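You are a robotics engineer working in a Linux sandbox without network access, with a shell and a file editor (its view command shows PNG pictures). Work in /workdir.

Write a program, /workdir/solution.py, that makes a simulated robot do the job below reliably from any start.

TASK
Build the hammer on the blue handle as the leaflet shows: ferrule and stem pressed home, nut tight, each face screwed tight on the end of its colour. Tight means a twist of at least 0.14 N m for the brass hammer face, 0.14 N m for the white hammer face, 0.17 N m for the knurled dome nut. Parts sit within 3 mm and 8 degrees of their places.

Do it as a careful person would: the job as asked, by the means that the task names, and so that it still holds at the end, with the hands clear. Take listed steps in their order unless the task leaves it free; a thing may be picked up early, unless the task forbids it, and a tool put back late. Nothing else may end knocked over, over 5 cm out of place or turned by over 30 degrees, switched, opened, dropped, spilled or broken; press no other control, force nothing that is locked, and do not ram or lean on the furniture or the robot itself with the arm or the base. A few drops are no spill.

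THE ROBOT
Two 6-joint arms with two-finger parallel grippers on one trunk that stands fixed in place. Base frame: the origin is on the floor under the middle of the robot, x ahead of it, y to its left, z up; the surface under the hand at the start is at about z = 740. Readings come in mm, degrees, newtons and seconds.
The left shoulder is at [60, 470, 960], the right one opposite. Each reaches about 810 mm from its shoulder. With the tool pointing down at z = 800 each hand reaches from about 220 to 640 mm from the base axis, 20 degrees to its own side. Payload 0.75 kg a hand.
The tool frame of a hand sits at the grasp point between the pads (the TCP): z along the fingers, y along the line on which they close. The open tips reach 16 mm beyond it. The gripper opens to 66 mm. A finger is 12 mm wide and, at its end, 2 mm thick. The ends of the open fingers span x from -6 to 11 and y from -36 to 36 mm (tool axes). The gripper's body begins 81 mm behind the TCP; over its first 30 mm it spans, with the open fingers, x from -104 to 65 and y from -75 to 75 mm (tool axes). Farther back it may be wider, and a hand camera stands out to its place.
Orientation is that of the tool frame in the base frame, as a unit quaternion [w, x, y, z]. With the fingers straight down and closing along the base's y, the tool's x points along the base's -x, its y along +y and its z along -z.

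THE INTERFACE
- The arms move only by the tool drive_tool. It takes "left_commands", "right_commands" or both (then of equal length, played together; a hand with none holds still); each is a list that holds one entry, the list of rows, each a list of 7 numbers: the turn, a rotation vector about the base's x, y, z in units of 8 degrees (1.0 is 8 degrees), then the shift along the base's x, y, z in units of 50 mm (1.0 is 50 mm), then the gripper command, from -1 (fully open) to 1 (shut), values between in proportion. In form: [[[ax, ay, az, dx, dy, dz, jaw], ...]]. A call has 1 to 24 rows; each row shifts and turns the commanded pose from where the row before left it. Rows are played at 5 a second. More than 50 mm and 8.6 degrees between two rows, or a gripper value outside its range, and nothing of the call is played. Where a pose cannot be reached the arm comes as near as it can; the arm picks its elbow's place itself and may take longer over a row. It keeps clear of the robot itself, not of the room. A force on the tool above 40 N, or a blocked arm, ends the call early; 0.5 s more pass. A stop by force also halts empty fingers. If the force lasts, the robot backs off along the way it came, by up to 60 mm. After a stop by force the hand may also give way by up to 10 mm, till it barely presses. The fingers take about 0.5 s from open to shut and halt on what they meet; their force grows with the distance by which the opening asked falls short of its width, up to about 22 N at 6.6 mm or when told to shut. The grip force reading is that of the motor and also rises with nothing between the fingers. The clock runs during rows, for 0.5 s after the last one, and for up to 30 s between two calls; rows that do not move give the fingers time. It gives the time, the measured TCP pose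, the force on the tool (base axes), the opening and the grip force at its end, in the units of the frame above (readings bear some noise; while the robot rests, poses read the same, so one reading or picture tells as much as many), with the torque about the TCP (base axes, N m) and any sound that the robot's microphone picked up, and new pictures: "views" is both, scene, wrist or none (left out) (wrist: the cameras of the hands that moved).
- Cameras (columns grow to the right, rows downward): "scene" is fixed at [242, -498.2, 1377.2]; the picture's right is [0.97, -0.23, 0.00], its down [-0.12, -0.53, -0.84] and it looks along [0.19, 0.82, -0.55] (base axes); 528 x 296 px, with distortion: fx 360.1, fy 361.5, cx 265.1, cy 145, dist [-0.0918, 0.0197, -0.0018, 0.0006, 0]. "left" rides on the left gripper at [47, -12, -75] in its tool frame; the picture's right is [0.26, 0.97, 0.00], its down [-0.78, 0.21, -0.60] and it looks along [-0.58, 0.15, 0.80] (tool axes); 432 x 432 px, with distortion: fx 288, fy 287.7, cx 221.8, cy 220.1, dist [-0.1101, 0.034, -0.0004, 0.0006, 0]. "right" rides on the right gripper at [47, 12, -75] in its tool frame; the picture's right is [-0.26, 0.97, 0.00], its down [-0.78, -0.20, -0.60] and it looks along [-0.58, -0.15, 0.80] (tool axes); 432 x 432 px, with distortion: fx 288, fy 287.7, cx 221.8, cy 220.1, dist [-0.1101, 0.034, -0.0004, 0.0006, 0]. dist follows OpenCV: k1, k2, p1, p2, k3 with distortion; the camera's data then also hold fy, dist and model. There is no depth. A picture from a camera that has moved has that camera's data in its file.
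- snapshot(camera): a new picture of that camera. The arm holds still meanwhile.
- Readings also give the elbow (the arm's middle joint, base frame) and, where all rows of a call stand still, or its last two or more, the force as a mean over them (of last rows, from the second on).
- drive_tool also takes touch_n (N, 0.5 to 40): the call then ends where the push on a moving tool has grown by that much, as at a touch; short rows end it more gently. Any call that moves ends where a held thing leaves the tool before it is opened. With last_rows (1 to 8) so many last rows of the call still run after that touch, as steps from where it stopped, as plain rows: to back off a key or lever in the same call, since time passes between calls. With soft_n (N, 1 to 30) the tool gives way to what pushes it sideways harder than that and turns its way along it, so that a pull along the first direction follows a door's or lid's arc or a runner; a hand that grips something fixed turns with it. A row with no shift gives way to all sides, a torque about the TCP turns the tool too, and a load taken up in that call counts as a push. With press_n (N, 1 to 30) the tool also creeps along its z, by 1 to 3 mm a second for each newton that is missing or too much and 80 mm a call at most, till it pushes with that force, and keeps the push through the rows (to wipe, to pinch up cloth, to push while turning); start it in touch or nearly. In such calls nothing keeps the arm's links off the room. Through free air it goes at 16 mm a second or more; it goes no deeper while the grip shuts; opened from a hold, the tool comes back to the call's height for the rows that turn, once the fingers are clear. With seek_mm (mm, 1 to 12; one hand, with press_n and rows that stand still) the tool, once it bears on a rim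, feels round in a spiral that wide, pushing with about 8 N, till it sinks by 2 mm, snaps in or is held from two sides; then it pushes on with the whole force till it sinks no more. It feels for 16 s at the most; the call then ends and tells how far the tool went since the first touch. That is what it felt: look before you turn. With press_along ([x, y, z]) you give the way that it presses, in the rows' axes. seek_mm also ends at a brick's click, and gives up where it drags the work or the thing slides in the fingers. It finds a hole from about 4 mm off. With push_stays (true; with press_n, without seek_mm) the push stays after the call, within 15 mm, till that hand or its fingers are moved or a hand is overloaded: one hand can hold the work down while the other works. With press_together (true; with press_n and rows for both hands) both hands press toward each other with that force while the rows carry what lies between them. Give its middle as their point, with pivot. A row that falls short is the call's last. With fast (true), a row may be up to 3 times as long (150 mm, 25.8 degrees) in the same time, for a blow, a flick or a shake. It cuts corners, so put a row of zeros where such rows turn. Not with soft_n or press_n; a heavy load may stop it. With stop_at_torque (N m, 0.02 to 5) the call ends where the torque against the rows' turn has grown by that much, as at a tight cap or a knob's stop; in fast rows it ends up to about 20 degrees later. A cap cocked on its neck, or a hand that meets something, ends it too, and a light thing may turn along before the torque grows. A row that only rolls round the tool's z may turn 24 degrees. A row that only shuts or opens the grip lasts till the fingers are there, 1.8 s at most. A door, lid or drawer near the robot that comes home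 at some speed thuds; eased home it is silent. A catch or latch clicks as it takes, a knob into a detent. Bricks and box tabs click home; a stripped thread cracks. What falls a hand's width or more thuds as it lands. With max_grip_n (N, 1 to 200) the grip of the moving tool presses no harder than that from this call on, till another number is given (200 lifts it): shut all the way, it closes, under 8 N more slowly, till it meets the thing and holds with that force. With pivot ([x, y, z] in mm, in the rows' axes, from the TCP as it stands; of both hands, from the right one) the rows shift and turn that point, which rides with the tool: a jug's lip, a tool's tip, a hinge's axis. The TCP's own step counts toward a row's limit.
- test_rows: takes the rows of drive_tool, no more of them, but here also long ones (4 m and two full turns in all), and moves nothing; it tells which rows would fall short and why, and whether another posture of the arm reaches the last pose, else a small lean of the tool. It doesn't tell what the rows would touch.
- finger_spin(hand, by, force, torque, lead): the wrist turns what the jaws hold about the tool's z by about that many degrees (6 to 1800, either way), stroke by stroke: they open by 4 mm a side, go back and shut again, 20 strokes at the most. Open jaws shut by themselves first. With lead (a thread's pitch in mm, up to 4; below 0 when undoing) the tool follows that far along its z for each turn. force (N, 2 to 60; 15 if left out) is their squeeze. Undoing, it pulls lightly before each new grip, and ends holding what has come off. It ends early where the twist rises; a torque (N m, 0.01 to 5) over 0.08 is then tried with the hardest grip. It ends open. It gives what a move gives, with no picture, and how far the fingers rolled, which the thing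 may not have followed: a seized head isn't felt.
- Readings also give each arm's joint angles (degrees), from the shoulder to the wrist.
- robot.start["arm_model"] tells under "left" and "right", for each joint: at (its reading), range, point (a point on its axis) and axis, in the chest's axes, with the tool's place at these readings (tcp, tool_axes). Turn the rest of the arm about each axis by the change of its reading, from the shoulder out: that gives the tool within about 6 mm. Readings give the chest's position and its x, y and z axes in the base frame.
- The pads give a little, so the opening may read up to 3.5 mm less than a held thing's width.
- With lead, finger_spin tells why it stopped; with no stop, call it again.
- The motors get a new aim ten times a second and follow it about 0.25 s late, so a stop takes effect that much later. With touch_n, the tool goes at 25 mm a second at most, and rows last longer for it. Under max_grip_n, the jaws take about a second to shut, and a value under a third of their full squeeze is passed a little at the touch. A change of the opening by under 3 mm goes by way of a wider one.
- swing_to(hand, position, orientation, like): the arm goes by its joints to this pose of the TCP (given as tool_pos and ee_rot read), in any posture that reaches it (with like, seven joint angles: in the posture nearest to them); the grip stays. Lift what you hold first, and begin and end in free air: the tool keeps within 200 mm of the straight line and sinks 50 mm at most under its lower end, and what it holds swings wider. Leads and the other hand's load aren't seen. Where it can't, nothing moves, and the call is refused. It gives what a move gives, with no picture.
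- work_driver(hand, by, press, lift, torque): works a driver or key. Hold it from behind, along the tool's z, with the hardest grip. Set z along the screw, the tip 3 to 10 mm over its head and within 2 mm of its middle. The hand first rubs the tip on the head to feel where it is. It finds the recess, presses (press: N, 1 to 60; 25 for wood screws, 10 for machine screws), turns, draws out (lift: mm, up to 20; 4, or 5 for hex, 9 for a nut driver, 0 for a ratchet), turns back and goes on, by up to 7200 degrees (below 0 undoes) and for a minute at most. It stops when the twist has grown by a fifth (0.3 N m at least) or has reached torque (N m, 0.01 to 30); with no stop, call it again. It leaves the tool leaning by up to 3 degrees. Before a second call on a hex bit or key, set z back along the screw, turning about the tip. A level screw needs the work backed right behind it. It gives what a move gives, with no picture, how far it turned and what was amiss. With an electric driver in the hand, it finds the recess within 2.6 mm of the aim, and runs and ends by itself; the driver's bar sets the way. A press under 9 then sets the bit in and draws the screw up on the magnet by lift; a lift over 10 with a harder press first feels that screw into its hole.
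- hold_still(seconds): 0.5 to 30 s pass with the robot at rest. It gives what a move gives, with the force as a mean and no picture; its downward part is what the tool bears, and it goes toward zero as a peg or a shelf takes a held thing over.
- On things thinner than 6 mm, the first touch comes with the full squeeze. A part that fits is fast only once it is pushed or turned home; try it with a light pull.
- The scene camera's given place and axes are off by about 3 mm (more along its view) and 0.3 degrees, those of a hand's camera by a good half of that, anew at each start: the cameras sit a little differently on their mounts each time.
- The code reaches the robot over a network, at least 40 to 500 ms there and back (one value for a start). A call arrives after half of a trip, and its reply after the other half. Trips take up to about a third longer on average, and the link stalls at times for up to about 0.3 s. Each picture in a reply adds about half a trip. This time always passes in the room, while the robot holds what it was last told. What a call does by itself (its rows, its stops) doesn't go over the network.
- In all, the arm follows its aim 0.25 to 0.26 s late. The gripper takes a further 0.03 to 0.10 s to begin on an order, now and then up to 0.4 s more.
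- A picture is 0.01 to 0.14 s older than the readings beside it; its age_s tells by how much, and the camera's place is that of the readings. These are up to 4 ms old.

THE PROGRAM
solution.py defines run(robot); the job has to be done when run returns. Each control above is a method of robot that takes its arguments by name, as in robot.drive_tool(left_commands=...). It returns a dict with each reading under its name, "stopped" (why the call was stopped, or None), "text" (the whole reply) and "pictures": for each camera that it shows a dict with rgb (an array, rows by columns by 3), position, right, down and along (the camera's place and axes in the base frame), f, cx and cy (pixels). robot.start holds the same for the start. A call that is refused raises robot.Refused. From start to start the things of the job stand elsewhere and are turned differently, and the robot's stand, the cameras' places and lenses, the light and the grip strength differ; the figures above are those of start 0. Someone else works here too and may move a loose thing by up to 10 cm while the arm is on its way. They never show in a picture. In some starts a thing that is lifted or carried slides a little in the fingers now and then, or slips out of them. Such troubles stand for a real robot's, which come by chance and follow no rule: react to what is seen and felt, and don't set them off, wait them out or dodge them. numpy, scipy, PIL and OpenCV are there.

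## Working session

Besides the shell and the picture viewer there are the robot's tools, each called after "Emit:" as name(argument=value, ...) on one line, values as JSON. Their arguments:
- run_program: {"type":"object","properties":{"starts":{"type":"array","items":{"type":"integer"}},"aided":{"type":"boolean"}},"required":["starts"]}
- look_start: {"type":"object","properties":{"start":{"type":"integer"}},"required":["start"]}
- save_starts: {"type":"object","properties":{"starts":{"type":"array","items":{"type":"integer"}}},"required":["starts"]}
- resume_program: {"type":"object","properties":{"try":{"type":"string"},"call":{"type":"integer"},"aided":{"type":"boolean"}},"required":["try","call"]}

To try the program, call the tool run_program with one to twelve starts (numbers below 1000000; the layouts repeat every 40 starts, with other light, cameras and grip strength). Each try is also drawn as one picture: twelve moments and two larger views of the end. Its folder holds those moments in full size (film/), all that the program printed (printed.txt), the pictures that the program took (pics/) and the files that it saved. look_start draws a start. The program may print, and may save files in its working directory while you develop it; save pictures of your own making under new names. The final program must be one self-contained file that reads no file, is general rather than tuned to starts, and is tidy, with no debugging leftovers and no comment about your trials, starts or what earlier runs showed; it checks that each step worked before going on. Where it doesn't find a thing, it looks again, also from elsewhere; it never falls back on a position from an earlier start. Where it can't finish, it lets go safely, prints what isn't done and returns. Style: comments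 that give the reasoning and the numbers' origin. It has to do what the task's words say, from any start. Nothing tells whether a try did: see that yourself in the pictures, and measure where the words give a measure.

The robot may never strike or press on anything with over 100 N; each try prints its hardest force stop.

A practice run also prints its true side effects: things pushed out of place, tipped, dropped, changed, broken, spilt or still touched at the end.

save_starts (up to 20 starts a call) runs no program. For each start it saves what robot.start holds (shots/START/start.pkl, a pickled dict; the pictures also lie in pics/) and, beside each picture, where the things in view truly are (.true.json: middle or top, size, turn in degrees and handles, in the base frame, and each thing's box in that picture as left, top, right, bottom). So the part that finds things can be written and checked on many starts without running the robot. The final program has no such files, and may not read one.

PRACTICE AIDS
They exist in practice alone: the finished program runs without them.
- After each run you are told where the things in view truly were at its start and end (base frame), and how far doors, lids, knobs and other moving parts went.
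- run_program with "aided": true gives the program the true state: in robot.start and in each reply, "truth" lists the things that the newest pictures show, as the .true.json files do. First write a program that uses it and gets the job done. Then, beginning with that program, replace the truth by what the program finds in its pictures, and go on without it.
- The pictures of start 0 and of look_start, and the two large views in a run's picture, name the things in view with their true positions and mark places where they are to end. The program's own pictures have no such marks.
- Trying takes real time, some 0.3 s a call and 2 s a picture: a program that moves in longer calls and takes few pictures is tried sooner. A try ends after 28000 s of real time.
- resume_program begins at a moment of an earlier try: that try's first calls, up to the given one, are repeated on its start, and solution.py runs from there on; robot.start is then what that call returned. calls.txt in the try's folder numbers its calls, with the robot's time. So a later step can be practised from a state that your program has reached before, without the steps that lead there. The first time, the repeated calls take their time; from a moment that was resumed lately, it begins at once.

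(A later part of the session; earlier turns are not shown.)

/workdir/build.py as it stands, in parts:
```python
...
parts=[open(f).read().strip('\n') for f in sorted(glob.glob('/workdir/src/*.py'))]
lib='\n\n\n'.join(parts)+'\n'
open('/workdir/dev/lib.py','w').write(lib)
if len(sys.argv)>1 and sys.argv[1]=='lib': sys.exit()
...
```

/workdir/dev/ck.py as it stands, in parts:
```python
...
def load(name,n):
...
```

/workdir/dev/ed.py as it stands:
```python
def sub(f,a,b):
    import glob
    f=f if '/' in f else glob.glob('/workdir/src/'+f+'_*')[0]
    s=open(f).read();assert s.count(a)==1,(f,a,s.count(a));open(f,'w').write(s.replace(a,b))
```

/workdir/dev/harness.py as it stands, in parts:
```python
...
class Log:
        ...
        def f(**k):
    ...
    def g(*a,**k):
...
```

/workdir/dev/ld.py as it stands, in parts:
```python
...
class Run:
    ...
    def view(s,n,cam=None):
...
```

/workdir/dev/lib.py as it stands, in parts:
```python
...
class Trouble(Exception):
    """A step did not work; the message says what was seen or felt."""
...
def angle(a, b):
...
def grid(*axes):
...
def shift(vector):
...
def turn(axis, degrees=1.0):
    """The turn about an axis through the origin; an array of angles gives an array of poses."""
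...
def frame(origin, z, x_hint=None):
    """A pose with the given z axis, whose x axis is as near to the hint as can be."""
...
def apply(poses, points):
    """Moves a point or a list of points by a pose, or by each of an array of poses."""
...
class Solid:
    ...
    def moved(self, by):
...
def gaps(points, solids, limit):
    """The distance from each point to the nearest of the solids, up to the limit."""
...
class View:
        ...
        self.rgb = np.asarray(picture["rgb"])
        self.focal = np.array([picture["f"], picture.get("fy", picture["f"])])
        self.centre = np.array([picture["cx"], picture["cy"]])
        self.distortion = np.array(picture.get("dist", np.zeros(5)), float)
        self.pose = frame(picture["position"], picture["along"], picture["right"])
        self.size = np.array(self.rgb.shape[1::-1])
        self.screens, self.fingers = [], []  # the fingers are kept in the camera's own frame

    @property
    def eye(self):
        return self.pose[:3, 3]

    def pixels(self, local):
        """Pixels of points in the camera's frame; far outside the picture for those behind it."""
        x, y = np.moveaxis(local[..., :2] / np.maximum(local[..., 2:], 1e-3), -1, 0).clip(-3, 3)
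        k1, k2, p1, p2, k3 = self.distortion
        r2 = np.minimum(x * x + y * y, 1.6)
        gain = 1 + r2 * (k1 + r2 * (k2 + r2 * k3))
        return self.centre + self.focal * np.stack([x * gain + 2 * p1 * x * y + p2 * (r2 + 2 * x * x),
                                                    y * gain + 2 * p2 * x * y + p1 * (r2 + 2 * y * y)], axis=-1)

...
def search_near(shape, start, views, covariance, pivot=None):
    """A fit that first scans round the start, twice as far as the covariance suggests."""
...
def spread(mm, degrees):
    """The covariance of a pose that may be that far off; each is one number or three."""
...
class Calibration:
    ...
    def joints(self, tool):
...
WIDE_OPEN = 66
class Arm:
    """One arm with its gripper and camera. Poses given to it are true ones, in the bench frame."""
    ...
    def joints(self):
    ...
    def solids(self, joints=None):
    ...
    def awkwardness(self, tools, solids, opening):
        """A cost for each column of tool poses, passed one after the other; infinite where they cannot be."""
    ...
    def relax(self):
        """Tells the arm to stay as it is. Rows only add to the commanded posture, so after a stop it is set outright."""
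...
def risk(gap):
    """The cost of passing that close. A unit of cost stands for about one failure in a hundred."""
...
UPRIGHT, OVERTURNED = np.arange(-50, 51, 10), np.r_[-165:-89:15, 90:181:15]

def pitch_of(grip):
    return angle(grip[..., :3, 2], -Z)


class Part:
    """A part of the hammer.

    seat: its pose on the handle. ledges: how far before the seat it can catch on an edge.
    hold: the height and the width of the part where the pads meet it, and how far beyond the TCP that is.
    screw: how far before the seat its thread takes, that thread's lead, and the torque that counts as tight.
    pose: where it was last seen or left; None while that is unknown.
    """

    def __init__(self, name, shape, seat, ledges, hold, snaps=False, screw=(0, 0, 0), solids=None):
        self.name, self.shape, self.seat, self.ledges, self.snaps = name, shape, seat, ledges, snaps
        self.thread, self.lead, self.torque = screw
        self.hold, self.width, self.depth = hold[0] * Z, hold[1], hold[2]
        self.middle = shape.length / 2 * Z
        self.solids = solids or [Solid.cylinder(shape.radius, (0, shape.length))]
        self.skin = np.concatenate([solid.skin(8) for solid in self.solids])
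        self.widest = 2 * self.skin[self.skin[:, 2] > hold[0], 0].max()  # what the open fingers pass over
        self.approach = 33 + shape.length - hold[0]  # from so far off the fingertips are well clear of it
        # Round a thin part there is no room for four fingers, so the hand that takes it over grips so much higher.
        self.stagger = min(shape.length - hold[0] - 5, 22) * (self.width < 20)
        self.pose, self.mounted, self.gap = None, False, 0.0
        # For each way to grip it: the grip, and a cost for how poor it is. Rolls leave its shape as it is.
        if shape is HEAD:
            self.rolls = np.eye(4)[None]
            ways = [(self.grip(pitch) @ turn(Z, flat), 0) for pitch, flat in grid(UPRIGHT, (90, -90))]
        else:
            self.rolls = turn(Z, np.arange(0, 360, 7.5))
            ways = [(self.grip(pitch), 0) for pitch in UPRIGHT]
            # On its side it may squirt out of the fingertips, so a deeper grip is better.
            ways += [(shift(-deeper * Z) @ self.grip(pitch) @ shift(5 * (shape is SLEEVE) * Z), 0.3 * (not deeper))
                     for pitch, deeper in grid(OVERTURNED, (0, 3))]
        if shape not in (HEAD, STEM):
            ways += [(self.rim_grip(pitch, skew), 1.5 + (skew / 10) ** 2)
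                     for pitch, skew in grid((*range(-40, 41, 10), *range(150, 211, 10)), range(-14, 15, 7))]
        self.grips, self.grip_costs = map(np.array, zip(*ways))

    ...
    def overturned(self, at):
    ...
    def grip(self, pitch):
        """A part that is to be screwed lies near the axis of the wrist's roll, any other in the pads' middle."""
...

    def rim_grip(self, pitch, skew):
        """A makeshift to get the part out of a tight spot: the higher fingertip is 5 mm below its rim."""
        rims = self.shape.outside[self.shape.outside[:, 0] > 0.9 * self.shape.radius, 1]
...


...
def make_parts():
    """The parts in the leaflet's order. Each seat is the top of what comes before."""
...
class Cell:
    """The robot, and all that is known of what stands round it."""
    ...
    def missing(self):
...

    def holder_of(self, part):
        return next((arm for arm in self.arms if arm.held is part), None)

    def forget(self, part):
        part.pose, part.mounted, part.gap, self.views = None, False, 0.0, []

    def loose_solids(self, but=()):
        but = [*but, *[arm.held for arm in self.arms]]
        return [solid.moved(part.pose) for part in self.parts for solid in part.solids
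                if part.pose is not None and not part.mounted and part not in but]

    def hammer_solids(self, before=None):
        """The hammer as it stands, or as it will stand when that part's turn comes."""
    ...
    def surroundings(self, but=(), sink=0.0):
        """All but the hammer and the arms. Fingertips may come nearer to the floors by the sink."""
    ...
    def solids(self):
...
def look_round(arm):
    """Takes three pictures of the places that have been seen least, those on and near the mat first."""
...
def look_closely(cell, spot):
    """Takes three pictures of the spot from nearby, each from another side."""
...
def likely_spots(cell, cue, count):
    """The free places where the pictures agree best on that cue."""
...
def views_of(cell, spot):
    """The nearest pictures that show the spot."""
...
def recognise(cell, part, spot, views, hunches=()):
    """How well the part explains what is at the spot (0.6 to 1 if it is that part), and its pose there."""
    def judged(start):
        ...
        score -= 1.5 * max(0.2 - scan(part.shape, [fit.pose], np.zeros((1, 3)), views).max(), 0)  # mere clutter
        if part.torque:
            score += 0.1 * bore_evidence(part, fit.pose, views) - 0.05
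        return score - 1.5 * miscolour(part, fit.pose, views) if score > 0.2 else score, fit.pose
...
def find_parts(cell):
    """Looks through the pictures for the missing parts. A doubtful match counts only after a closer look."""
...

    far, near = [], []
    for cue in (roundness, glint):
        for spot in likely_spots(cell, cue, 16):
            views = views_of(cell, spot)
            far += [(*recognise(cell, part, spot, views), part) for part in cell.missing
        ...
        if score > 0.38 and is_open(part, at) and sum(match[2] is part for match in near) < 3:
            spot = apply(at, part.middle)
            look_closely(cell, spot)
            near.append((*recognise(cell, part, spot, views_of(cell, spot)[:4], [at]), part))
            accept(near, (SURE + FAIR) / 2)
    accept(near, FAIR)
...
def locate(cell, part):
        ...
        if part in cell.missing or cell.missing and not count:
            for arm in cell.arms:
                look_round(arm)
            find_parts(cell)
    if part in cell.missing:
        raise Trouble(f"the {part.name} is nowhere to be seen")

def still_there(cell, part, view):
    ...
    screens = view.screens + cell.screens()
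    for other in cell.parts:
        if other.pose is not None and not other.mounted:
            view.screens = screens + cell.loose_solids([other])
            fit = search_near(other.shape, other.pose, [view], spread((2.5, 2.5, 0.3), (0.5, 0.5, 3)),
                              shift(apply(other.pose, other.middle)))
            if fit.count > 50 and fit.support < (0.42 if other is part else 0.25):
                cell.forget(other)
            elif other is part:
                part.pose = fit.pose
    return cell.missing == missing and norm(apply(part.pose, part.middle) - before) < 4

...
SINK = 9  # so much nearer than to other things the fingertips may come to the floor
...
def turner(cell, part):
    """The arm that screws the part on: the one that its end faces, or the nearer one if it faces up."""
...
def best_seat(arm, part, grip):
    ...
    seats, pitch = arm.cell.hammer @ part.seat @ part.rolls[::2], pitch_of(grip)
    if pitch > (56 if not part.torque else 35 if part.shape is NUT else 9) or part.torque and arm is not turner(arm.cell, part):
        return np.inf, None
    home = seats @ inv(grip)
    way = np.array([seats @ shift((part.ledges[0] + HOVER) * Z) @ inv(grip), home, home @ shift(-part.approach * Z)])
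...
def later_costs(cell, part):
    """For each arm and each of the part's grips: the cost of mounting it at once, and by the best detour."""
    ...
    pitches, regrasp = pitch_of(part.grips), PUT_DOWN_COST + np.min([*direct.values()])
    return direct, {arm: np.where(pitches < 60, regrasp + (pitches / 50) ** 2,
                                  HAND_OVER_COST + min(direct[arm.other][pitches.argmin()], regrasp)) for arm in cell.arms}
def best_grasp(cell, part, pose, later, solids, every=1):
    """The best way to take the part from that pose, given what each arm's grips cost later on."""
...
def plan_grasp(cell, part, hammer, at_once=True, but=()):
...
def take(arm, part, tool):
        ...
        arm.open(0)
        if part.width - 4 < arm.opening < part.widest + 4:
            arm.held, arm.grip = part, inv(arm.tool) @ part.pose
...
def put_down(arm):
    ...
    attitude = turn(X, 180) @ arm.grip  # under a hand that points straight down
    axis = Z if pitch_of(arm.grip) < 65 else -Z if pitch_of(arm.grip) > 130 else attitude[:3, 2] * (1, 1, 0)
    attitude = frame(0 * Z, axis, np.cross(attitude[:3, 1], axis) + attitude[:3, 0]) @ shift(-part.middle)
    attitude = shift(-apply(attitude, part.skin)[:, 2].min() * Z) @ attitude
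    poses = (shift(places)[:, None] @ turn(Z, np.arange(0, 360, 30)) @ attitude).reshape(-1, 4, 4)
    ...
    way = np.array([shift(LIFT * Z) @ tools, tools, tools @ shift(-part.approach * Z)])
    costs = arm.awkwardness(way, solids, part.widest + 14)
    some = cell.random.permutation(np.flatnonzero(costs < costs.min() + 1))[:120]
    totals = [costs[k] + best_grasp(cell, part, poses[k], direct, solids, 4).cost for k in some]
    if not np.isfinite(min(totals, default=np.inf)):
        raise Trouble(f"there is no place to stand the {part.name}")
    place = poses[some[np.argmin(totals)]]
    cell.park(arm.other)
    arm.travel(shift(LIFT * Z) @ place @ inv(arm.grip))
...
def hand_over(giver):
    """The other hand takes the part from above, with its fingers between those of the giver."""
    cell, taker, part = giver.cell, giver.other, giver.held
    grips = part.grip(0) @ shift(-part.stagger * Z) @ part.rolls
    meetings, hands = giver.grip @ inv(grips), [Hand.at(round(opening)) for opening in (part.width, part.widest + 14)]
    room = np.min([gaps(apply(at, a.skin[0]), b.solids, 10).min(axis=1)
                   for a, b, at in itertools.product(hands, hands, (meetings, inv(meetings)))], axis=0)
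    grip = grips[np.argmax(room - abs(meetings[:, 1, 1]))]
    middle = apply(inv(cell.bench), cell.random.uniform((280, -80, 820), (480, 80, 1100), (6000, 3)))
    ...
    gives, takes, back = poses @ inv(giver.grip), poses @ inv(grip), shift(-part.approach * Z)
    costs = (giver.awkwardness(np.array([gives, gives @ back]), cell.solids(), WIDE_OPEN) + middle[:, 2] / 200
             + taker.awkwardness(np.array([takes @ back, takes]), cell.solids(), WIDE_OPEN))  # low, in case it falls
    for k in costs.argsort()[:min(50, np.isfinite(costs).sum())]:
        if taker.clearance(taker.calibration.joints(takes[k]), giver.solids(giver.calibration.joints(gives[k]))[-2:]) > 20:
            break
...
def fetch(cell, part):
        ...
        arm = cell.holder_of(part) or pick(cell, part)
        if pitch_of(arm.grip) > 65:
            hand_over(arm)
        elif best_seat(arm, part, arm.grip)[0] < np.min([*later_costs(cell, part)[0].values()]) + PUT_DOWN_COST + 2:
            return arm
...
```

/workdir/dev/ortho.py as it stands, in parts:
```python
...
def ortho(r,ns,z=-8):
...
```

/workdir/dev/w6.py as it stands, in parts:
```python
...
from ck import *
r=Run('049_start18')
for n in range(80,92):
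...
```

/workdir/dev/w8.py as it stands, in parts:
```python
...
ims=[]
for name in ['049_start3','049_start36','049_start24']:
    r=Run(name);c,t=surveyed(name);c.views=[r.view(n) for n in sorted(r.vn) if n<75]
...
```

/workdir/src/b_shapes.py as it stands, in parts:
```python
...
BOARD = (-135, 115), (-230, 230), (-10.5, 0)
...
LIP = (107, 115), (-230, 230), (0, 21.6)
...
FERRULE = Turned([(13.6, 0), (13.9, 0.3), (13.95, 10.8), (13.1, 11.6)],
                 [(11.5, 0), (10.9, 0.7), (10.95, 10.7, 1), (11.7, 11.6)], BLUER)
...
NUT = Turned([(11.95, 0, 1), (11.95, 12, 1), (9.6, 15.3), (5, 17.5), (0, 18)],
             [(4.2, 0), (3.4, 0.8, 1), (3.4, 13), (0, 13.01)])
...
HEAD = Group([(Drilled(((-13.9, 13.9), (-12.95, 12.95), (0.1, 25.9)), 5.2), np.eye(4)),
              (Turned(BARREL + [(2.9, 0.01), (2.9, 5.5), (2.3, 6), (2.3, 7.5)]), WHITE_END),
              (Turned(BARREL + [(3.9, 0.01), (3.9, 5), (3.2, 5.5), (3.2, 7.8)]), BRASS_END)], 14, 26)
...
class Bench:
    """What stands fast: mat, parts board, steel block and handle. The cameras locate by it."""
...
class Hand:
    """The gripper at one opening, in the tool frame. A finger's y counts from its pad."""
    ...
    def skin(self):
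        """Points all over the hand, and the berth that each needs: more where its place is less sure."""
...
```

View /workdir/v/a.png

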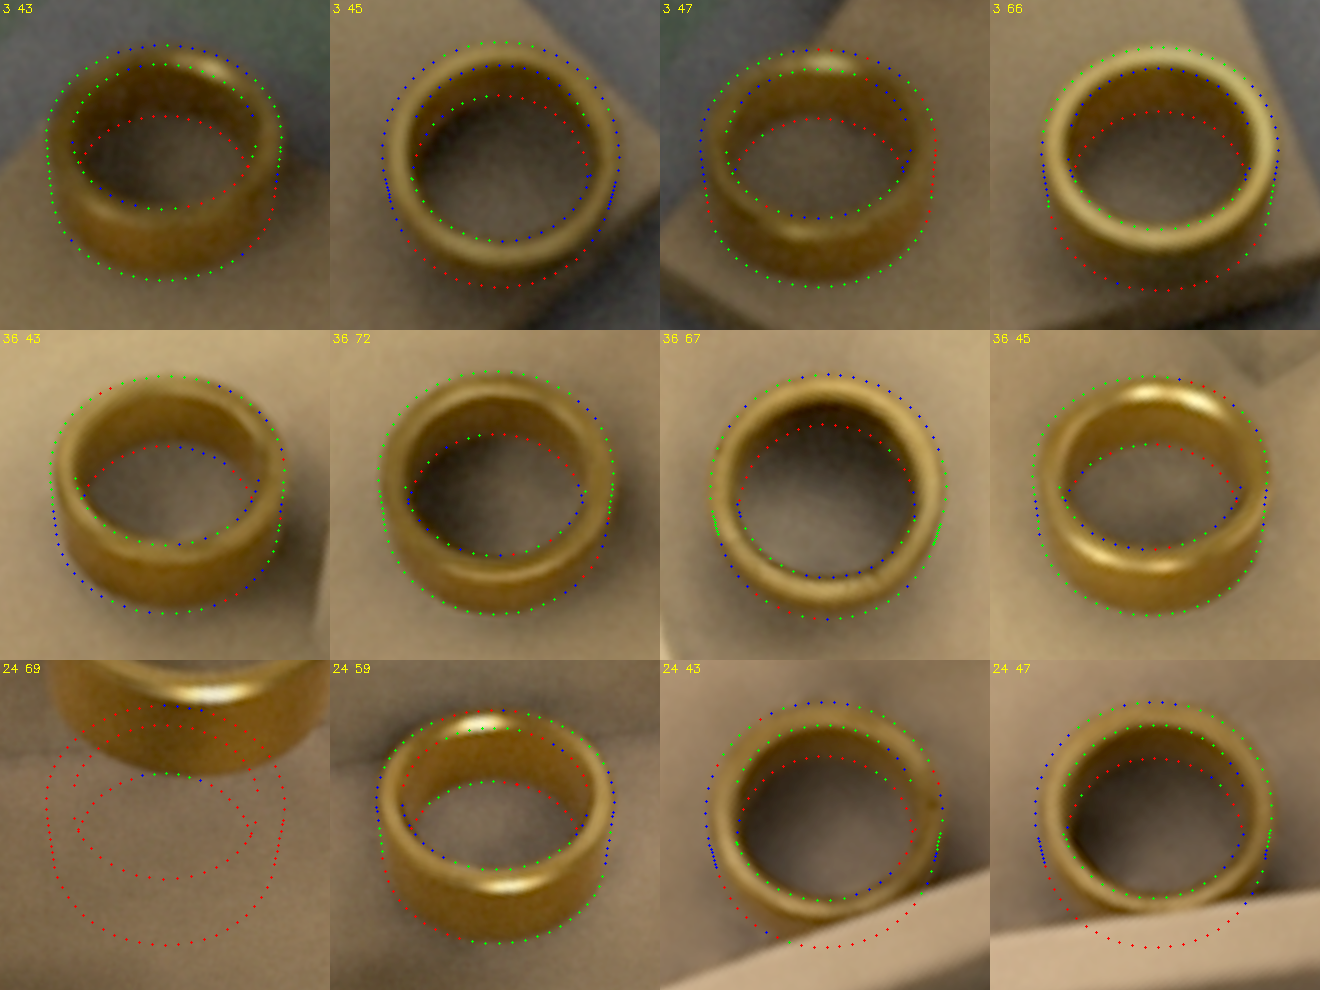

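```bash
cd /workdir && cat > /tmp/e2.py <<'EOF'
import sys; sys.path.insert(0,'/workdir/dev')
from ed import sub
sub('h','''        if part.torque:
            score += 0.1 * bore''','''        score += 0.05 * (part.shape is FERRULE)  # some of its outline is lost in the shade of its bore
        if part.torque:
            score += 0.1 * bore''')
sub('h','''    far, near = [], []
    for cue in (roundness, glint):
        for spot in likely_spots(cell, cue, 16):
''','''    def match_near(part, at, count):
        spot = apply(at, part.middle)
        return (*recognise(cell, part, spot, views_of(cell, spot)[:count], [at]), part)

    far, near = [match_near(part, part.last_pose, 6) for part in cell.missing if part.last_pose is not None], []
    for cue in (roundness, glint):
        for spot in likely_spots(cell, cue, 16 if len(cell.missing) > 2 else 40):
''')
sub('h','''            spot = apply(at, part.middle)
            look_closely(cell, spot)
            near.append((*recognise(cell, part, spot, views_of(cell, spot)[:4], [at]), part))
''','''            look_closely(cell, apply(at, part.middle))
            near.append(match_near(part, at, 5))
''')
sub('h','''            for arm in cell.arms:
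                look_round(arm)
            find_parts(cell)
    if part in cell.missing:
        raise''','''            del cell.views[:-14]
            for arm in cell.arms:
                look_round(arm)
            find_parts(cell)
    if part in cell.missing:
        for other in cell.loose:  # it may have been taken for one of these
            cell.forget(other)
        raise''')
sub('h','''    for other in cell.parts:
        if other.pose is not None and not other.mounted:
            view.screens = screens + cell.loose_solids([other])
            fit = search_near(other.shape, other.pose, [view], spread((2.5, 2.5, 0.3), (0.5, 0.5, 3)),
                              shift(apply(other.pose, other.middle)))
            if fit.count > 50 and fit.support < (0.42 if other is part else 0.25):
                cell.forget(other)
            elif other is part:
                part.pose = fit.pose
''','''    for other in cell.loose:
        view.screens = screens + cell.loose_solids([other])
        fit = search_near(other.shape, other.pose, [view], spread((2.5, 2.5, 0.3), (0.5, 0.5, 3)),
                          shift(apply(other.pose, other.middle)))
        if fit.count > 50 and fit.support < (0.42 if other is part else 0.25):
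            cell.forget(other)
        elif other is part:
            part.pose = fit.pose
''')
sub('g','''    def holder_of(self, part):''','''    @property
    def loose(self):
        return [part for part in self.parts if part.pose is not None and not part.mounted and not self.holder_of(part)]

    def holder_of(self, part):''')
sub('g','''        part.pose, part.mounted, part.gap, self.views = None, False, 0.0, []
''','''        part.pose, part.last_pose, part.mounted, part.gap, self.views = None, part.pose, False, 0.0, []
''')
sub('g','''        but = [*but, *[arm.held for arm in self.arms]]
        return [solid.moved(part.pose) for part in self.parts for solid in part.solids
                if part.pose is not None and not part.mounted and part not in but]
''','''        return [solid.moved(part.pose) for part in self.loose if part not in but for solid in part.solids]
''')
sub('f','''def pitch_of(grip):
    return angle(grip[..., :3, 2], -Z)
''','''def pitch_of(grip):
    return angle(grip[..., :3, 2], -Z)


def is_upright(grip):
    return (pitch_of(grip) < 65) & (abs(angle(grip[..., :3, 2], Y) - 90) < 20)
''')
sub('f','''    pose: where it was last seen or left; None while that is unknown.''','''    pose: where it was last seen or left; None while that is unknown. last_pose: the one before it went missing.''')
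sub('f','''        # Round a thin part there is no room for four fingers, so the hand that takes it over grips so much higher.
        self.stagger = min(shape.length - hold[0] - 5, 22) * (self.width < 20)
        self.pose, self.mounted, self.gap = None, False, 0.0
''','''        self.pose, self.last_pose, self.mounted, self.gap = None, None, False, 0.0
''')
sub('f','''            ways = [(self.grip(pitch) @ turn(Z, flat), 0) for pitch, flat in grid(UPRIGHT, (90, -90))]
        else:
            self.rolls = turn(Z, np.arange(0, 360, 7.5))
''','''            ways = [(self.grip(pitch) @ turn(Z, flat), 0) for pitch, flat in grid(UPRIGHT, (90, -90))]
            self.take_overs = np.array([grip for grip, _ in ways if pitch_of(grip) < 35])
            ways += [(self.barrel_grip(*way), 1.5)
                     for way in grid((-25, 0, 25), (90, -90), (18.5, -18.5), range(-135, 136, 15))]
        else:
            self.rolls = turn(Z, np.arange(0, 360, 7.5))
            # Round a thin part there is no room for four fingers, so the hand that takes it over grips higher.
            self.take_overs = self.grip(0) @ shift(-min(shape.length - hold[0] - 5, 22) * (self.width < 20) * Z) @ self.rolls
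''')
sub('f','''    def rim_grip(self, pitch, skew):''','''    def barrel_grip(self, pitch, flat, end, skew):
        """A makeshift for the head once it has fallen over: its round ends can be gripped however it lies."""
        return (shift((Hand.PAD_X, 0, 12)) @ turn(Y, 180 + pitch) @ turn(Z, flat) @ turn(Y, skew)
                @ shift(-self.middle - end * Y))

    def rim_grip(self, pitch, skew):''')
sub('i','''    if pitch > (56 if not part.torque else 35 if part.shape is NUT else 9) or part.torque and arm is not turner(arm.cell, part):
        return np.inf, None
''','''    if (pitch > (56 if not part.torque else 35 if part.shape is NUT else 9)
            or norm(apply(inv(grip), (Hand.PAD_X, 0, part.depth))[:2]) > 12
            or part.torque and arm is not turner(arm.cell, part)):
        return np.inf, None
''')
sub('i','np.where(pitches < 60, regrasp','np.where(is_upright(part.grips), regrasp')
sub('i','if part.width - 4 < arm.opening','if part.width - 5 < arm.opening')
sub('i','''    axis = Z if pitch_of(arm.grip) < 65 else -Z if pitch_of(arm.grip) > 130 else attitude[:3, 2] * (1, 1, 0)
    attitude = frame(0 * Z, axis, np.cross(attitude[:3, 1], axis) + attitude[:3, 0]) @ shift(-part.middle)
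''','''    axis = Z if is_upright(arm.grip) else -Z if pitch_of(arm.grip) > 136 else attitude[:3, 2] * (1, 1, 0)
    attitude = frame(0 * Z, axis, attitude[:3, 0] * (1, 1, 99)) @ shift(-part.middle)
''')
sub('i','''    costs = arm.awkwardness(way, solids, part.widest + 14)
    some = cell.random.permutation(np.flatnonzero(costs < costs.min() + 1))[:120]
    totals = [costs[k] + best_grasp(cell, part, poses[k], direct, solids, 4).cost for k in some]
    if not np.isfinite(min(totals, default=np.inf)):
        raise Trouble(f"there is no place to stand the {part.name}")
    place = poses[some[np.argmin(totals)]]
''','''    costs = arm.awkwardness(way, solids, part.widest + 14)
    some = [k for k in costs.reshape(-1, 12).argmin(axis=1) + np.arange(0, len(costs), 12) if np.isfinite(costs[k])]
    if not some:
        raise Trouble(f"there is no place to stand the {part.name}")
    place = poses[min(some, key=lambda k: costs[k] + min(best_grasp(cell, part, poses[k], direct, solids, 4).cost, 99))]
''')
sub('i','''    grips = part.grip(0) @ shift(-part.stagger * Z) @ part.rolls
''','''    grips = part.take_overs
''')
sub('i','''    costs = (giver.awkwardness(np.array([gives, gives @ back]), cell.solids(), WIDE_OPEN) + middle[:, 2] / 200
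             + taker.awkwardness(np.array([takes @ back, takes]), cell.solids(), WIDE_OPEN))  # low, in case it falls
''','''    costs = (giver.awkwardness(np.array([gives, gives @ back]), cell.solids(), WIDE_OPEN)
             + taker.awkwardness(np.array([takes @ back, takes]), cell.solids(), WIDE_OPEN)
             + middle[:, 2] / 200 + (middle[:, 0] / 120) ** 2)  # low and over the board, in case it falls
''')
sub('i','''        if pitch_of(arm.grip) > 65:
            hand_over(arm)
        elif''','''        if not is_upright(arm.grip):
            hand_over(arm)
        elif''')
sub('i','''    if pitch_of(arm.grip) > 65:
        hand_over(arm)
    put''','''    if not is_upright(arm.grip):
        hand_over(arm)
    put''')
EOF
python3 /tmp/e2.py && python3 build.py lib && cat > dev/w5.py <<'EOF'
import sys; sys.path.insert(0,'/workdir/dev')
from ck import *
import time,lib
class Done(Exception): pass
def stop(self,goal): print('  travel',self.name,self.calibration.joints(goal) if np.ndim(goal)==2 else goal,(goal@self.grip)[:3].T.round(2).tolist() if np.ndim(goal)==2 else '');raise Done
Arm.travel=stop;Cell.park=lambda *a:None
def tryit(f,*a):
    t=time.time()
    try: f(*a)
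    except (Done,Trouble) as e: print(f.__name__,repr(e),'%.1fs'%(time.time()-t))
cell=load('049_start3',120);tryit(put_down,cell.arms[1])
cell=load('049_start18',374);p=cell.parts[3]
for at in (shift((91,-90,14))@turn(Z,5)@turn(Y,90),shift((-80,100,14))@turn(Z,70)@turn(Y,-90),shift((-60,-10,14))@turn(Z,170)@turn(Y,90),shift((93,-90,13))@turn(Z,180),shift((70,0,14))@turn(Z,60)@turn(Y,90)):
    p.pose=at@shift(-p.middle);t=time.time();g=plan_grasp(cell,p,cell.hammer_solids());print(g.cost,g.arm and (g.arm.name,pitch_of(g.grip),g.opening),'%.1fs'%(time.time()-t))
    if g.arm:
        g.arm.held,g.arm.grip=p,g.grip;tryit(put_down if is_upright(g.grip) else hand_over,g.arm);tryit(put_down,g.arm);g.arm.held=None
        meetings, hands = g.grip @ inv(p.take_overs), [Hand.at(round(opening)) for opening in (p.width, p.widest + 14)]
        print('  room',np.min([gaps(apply(at, a.skin[0]), b.solids, 10).min(axis=1) for a, b, at in itertools.product(hands, hands, (meetings, inv(meetings)))], axis=0).max())
EOF
python3 dev/w5.py
```

```text
  travel right [ 47.46  29.06  96.89  -0.66  56.35 104.63] [[-1.0, -0.0, -0.0], [0.0, -1.0, -0.0], [-0.0, 0.0, 1.0], [-85.0, -200.0, 45.0]]
put_down Done() 0.1s
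27.78472334207445 ('right', np.float64(119.9999999999338), np.float64(46.0)) 0.1s
  travel right [ 52.7   39.52  90.19  83.62  31.48 -55.05] [[0.26, 0.49, -0.83], [-0.75, -0.44, -0.49], [-0.6, 0.76, 0.25], [-86.15, 14.85, 87.08]]
hand_over Done() 0.2s
  travel right [40.31 39.04 83.26 35.7  40.94 19.91] [[0.0, 0.0, -1.0], [-1.0, 0.0, -0.0], [0.0, 1.0, 0.0], [15.0, -113.0, 59.0]]
put_down Done() 0.1s
  room -0.7516495156453153
9.254171382025952 ('left', np.float64(89.99999999999999), np.float64(46.0)) 0.0s
  travel left [-58.13  45.82  58.48  -1.02  52.06 -57.49] [[-0.2, 0.3, 0.93], [-0.98, -0.05, -0.19], [-0.01, -0.95, 0.3], [-24.75, -105.24, 98.82]]
hand_over Done() 0.2s
  travel left [-33.89  21.94 107.84  -2.2   47.66  -1.32] [[-0.0, 0.0, 1.0], [-0.87, 0.5, -0.0], [-0.5, -0.87, 0.0], [-18.5, 191.26, 59.0]]
put_down Done() 0.1s
  room 0.19958706666811743
16.23262327344768 ('left', np.float64(63.053784737430554), np.float64(36.0)) 0.1s
  travel left [-71.91  48.67  84.33  98.79  65.12 106.38] [[0.86, 0.49, 0.12], [-0.4, 0.81, -0.43], [-0.31, 0.33, 0.89], [-1.12, -93.42, 123.92]]
hand_over Done() 0.2s
  travel left [-18.12  28.43 108.19 -30.64  71.15 -83.02] [[0.0, 0.01, -1.0], [0.24, 0.97, 0.01], [0.97, -0.24, -0.0], [-117.63, 203.08, 59.15]]
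put_down Done() 0.2s
  room 7.0170964791500925
18.667668619411977 ('right', np.float64(30.000000000198483), np.float64(46.0)) 0.1s
  travel right [ 60.53  50.47  62.    22.59  41.3  140.21] [[-1.0, 0.0, 0.0], [-0.0, -1.0, 0.0], [0.0, 0.0, 1.0], [-105.0, 60.0, 45.0]]
put_down Done() 0.2s
  travel right [ 60.53  50.47  62.    22.59  41.3  140.21] [[-1.0, 0.0, 0.0], [-0.0, -1.0, 0.0], [0.0, 0.0, 1.0], [-105.0, 60.0, 45.0]]
put_down Done() 0.2s
  room -7.0
27.48823492719641 ('left', np.float64(45.00000000011462), np.float64(33.0)) 0.1s
  travel left [ -61.97   36.65   63.52   20.84   67.48 -142.67] [[0.92, -0.15, -0.36], [0.2, 0.97, 0.1], [0.34, -0.16, 0.93], [-47.76, -69.34, 150.29]]
hand_over Done() 0.2s
  travel left [ -16.81   30.29  109.07  -34.58   74.87 -116.26] [[-0.0, 0.0, -1.0], [-0.5, 0.87, 0.0], [0.87, 0.5, 0.0], [-116.26, 193.5, 59.0]]
put_down Done() 0.2s
  room -10.248301248891124
```

```bash
cd /workdir && cat > dev/w9.py <<'EOF'
import sys; sys.path.insert(0,'/workdir/dev')
from ck import *
p=make_parts()[3];hands=[Hand.at(round(opening)) for opening in (p.width, p.widest + 14)]
for pitch in (-25,0,25):
  for end in (18.5,-18.5):
    R=[]
    for skew in (90,105,120,135,150):
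        g=p.barrel_grip(pitch,90,end,skew);meetings=g@inv(p.take_overs)
        R.append(np.min([gaps(apply(at, a.skin[0]), b.solids, 10).min(axis=1) for a, b, at in itertools.product(hands, hands, (meetings, inv(meetings)))], axis=0).max())
    print(pitch,end,np.round(R,1),'head middle in tool',apply(g,p.middle))
cell=load('049_start3',120);arm=cell.arms[1];part=arm.held
solids, direct = cell.surroundings([part], SINK) + cell.hammer_solids(part), later_costs(cell, part)[0]
for y in (-200,-160,-120,-100,60): print(y,[round(best_grasp(cell,part,shift((x,y,0))@turn(Z,180),direct,solids,4).cost,1) for x in (-105,-85,-45)])
EOF
python3 dev/w9.py
```

```text
-25 18.5 [-7.9 -6.6 -5.3 -3.4 -2.6] head middle in tool [-13.27  -0.     4.18]
-25 -18.5 [10.   9.8  8.3  6.8  5.2] head middle in tool [20.27  0.   19.82]
0 18.5 [ 0.2  0.5 -0.8 -0.2  0.7] head middle in tool [-15.  -0.  12.]
0 -18.5 [4.8 3.7 3.7 2.3 3. ] head middle in tool [22.  0. 12.]
25 18.5 [10.   9.   7.1  5.9  5.7] head middle in tool [-13.27  -0.    19.82]
25 -18.5 [-8.  -4.4 -3.7 -1.9 -1.9] head middle in tool [20.27  0.    4.18]
-200 [inf, inf, inf]
-160 [inf, inf, inf]
-120 [inf, inf, inf]
-100 [np.float64(1.1), np.float64(1.3), inf]
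60 [np.float64(0.7), np.float64(0.7), inf]
```

```bash
cd /workdir && cat > /tmp/e3.py <<'EOF'
import sys; sys.path.insert(0,'/workdir/dev')
from ed import sub
sub('f','''            ways += [(self.barrel_grip(*way), 1.5)
                     for way in grid((-25, 0, 25), (90, -90), (18.5, -18.5), range(-135, 136, 15))]
''','''            ways += [(self.barrel_grip(*way), 1.5) for way in grid((-40, -25, -10, 10, 25, 40), (90, -90), range(-135, 136, 15))]
''')
sub('f','''    def barrel_grip(self, pitch, flat, end, skew):
        """A makeshift for the head once it has fallen over: its round ends can be gripped however it lies."""
        return (shift((Hand.PAD_X, 0, 12)) @ turn(Y, 180 + pitch) @ turn(Z, flat) @ turn(Y, skew)
                @ shift(-self.middle - end * Y))
''','''    def barrel_grip(self, pitch, flat, skew):
        """A makeshift for a head that has fallen: a round end can be gripped however it lies, and leaves the flats free."""
        return (shift((Hand.PAD_X, 0, 12)) @ turn(Y, 180 + pitch) @ shift(18.5 * np.sign(pitch) * X)
                @ turn(Z, flat) @ turn(Y, skew) @ shift(-self.middle))
''')
sub('i','''    grips = part.take_overs
    meetings, hands = giver.grip @ inv(grips), [Hand.at(round(opening)) for opening in (part.width, part.widest + 14)]
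''','''    if part.shape is HEAD and pitch_of(giver.grip) < 80:
        giver.grip = part.overturned(giver.grip)  # its top and bottom are alike
    meetings, hands = giver.grip @ inv(part.take_overs), [Hand.at(round(width)) for width in (part.width, part.widest + 14)]
''')
sub('i','grip = grips[np.argmax(room','grip = part.take_overs[np.argmax(room')
sub('i','''    solids, direct = cell.surroundings([part], SINK) + cell.hammer_solids(part), later_costs(cell, part)[0]
    places = grid(np.arange(BOARD[0][0] + 30, LIP[0][0], 20), np.arange(BOARD[1][0] + 30, BOARD[1][1] - 29, 20), [0])
    places = places[gaps(places + 8 * Z, Bench.fixtures + cell.loose_solids(), 60) > 45]
''','''    places = grid(np.arange(BOARD[0][0] + 30, LIP[0][0], 18), np.arange(BOARD[1][0] + 30, BOARD[1][1] - 29, 18), [0])
''')
sub('i','''    costs = arm.awkwardness(way, solids, part.widest + 14)
    some''','''    room = gaps(apply(poses, part.skin), [Bench.rest, *Bench.fixtures, *cell.loose_solids()], 50).min(axis=1)
    costs = arm.awkwardness(way, cell.surroundings([], SINK) + cell.hammer_solids(), part.widest + 14)
    costs += np.where(room > 12, risk(room / 3), np.inf)  # its neighbours need room for the fingers too
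    solids, direct = cell.surroundings([], SINK) + cell.hammer_solids(part), later_costs(cell, part)[0]
    some''')
EOF
python3 /tmp/e3.py && python3 build.py lib && sed -i 's/meetings, hands = g.grip @/meetings, hands = g.arm.grip @/' dev/w5.py && /usr/bin/time -f "%U s %M kB" python3 dev/w5.py
```

```text
bash: /usr/bin/time: No such file or directory
```

```bash
cd /workdir && time python3 dev/w5.py
```

```text
  travel right [ 56.18  38.61  79.2   -0.71  64.49 113.36] [[-1.0, -0.0, -0.0], [0.0, -1.0, -0.0], [-0.0, 0.0, 1.0], [-105.0, -110.0, 45.0]]
put_down Done() 0.3s
15.706177622203887 ('right', np.float64(134.13602946371356), np.float64(40.0)) 0.1s
  travel right [ 33.87  49.51  55.81  56.71  96.67 129.93] [[0.01, 0.54, -0.84], [-0.44, -0.75, -0.49], [-0.9, 0.38, 0.23], [-52.08, -118.85, 158.29]]
hand_over Done() 0.2s
  travel right [ 71.13  49.49  70.48 -33.22  90.55  58.1 ] [[-0.0, -0.0, -1.0], [0.94, 0.34, -0.0], [0.34, -0.94, -0.0], [-109.48, -133.8, 59.09]]
put_down Done() 0.2s
  room 2.7091899495407628
9.354632054609745 ('left', np.float64(89.99999999999999), np.float64(46.0)) 0.0s
  travel left [-61.54  42.95  65.78  13.13  44.13 -70.13] [[-0.2, 0.3, 0.93], [-0.98, -0.05, -0.19], [-0.01, -0.95, 0.3], [-24.75, -105.24, 98.82]]
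hand_over Done() 0.2s
  travel left [-32.96  23.75 105.29 -15.2   48.4   97.81] [[-0.0, -0.0, 1.0], [0.5, 0.87, 0.0], [-0.87, 0.5, 0.0], [-39.74, 135.5, 59.04]]
put_down Done() 0.4s
  room 4.634959936506242
16.161757047963775 ('right', np.float64(60.501295768961164), np.float64(36.0)) 0.1s
  travel right [25.9  48.71 80.78 88.76 87.26 97.08] [[-0.03, -0.95, 0.3], [0.68, 0.2, 0.7], [-0.73, 0.22, 0.65], [-22.14, -121.87, 138.13]]
hand_over Done() 0.2s
  travel right [ 68.37  38.8   84.28 -28.03  72.55  56.33] [[0.0, 0.0, 1.0], [-0.91, -0.41, 0.0], [0.41, -0.91, 0.0], [-110.34, -134.15, 59.06]]
put_down Done() 0.3s
  room 2.144125087551524
18.667668619411977 ('right', np.float64(30.000000000198483), np.float64(46.0)) 0.1s
  travel right [ 61.89  56.65  49.79  19.82  46.57 144.77] [[-1.0, 0.0, 0.0], [-0.0, -1.0, 0.0], [0.0, 0.0, 1.0], [-105.0, 88.0, 45.0]]
put_down Done() 0.4s
  travel right [ 61.89  56.65  49.79  19.82  46.57 144.77] [[-1.0, 0.0, 0.0], [-0.0, -1.0, 0.0], [0.0, 0.0, 1.0], [-105.0, 88.0, 45.0]]
put_down Done() 0.4s
  room -7.0
13.967567053987754 ('right', np.float64(134.13602946371356), np.float64(40.0)) 0.1s
  travel right [35.89 55.44 57.16 59.78 79.26 17.74] [[-0.41, -0.03, -0.91], [-0.9, -0.14, 0.41], [-0.14, 0.99, 0.03], [-51.88, -73.89, 106.82]]
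hand_over Done() 0.2s
  travel right [ 34.74  37.79  94.4   56.38  59.88 -21.29] [[0.0, 0.0, -1.0], [-0.94, -0.34, -0.0], [-0.34, 0.94, -0.0], [-100.52, -158.2, 59.09]]
put_down Done() 0.2s
  room 5.608121565870659
real	0m3.641s
user	0m4.965s
sys	0m0.152s
```

```bash
cd /workdir && python3 - <<'EOF'
import sys; sys.path.insert(0,'/workdir/dev')
from ed import sub
sub('f','(-40, -25, -10, 10, 25, 40)','(-35, -18, 18, 35)')
sub('i','''    solids, direct = cell.surroundings([], SINK)''','''    costs += (poses[:, 0, 3] / 150) ** 2  # away from the bench's edge
    solids, direct = cell.surroundings([], SINK)''')
EOF
python3 build.py dev/x17.py
```

```text
(no output)
```

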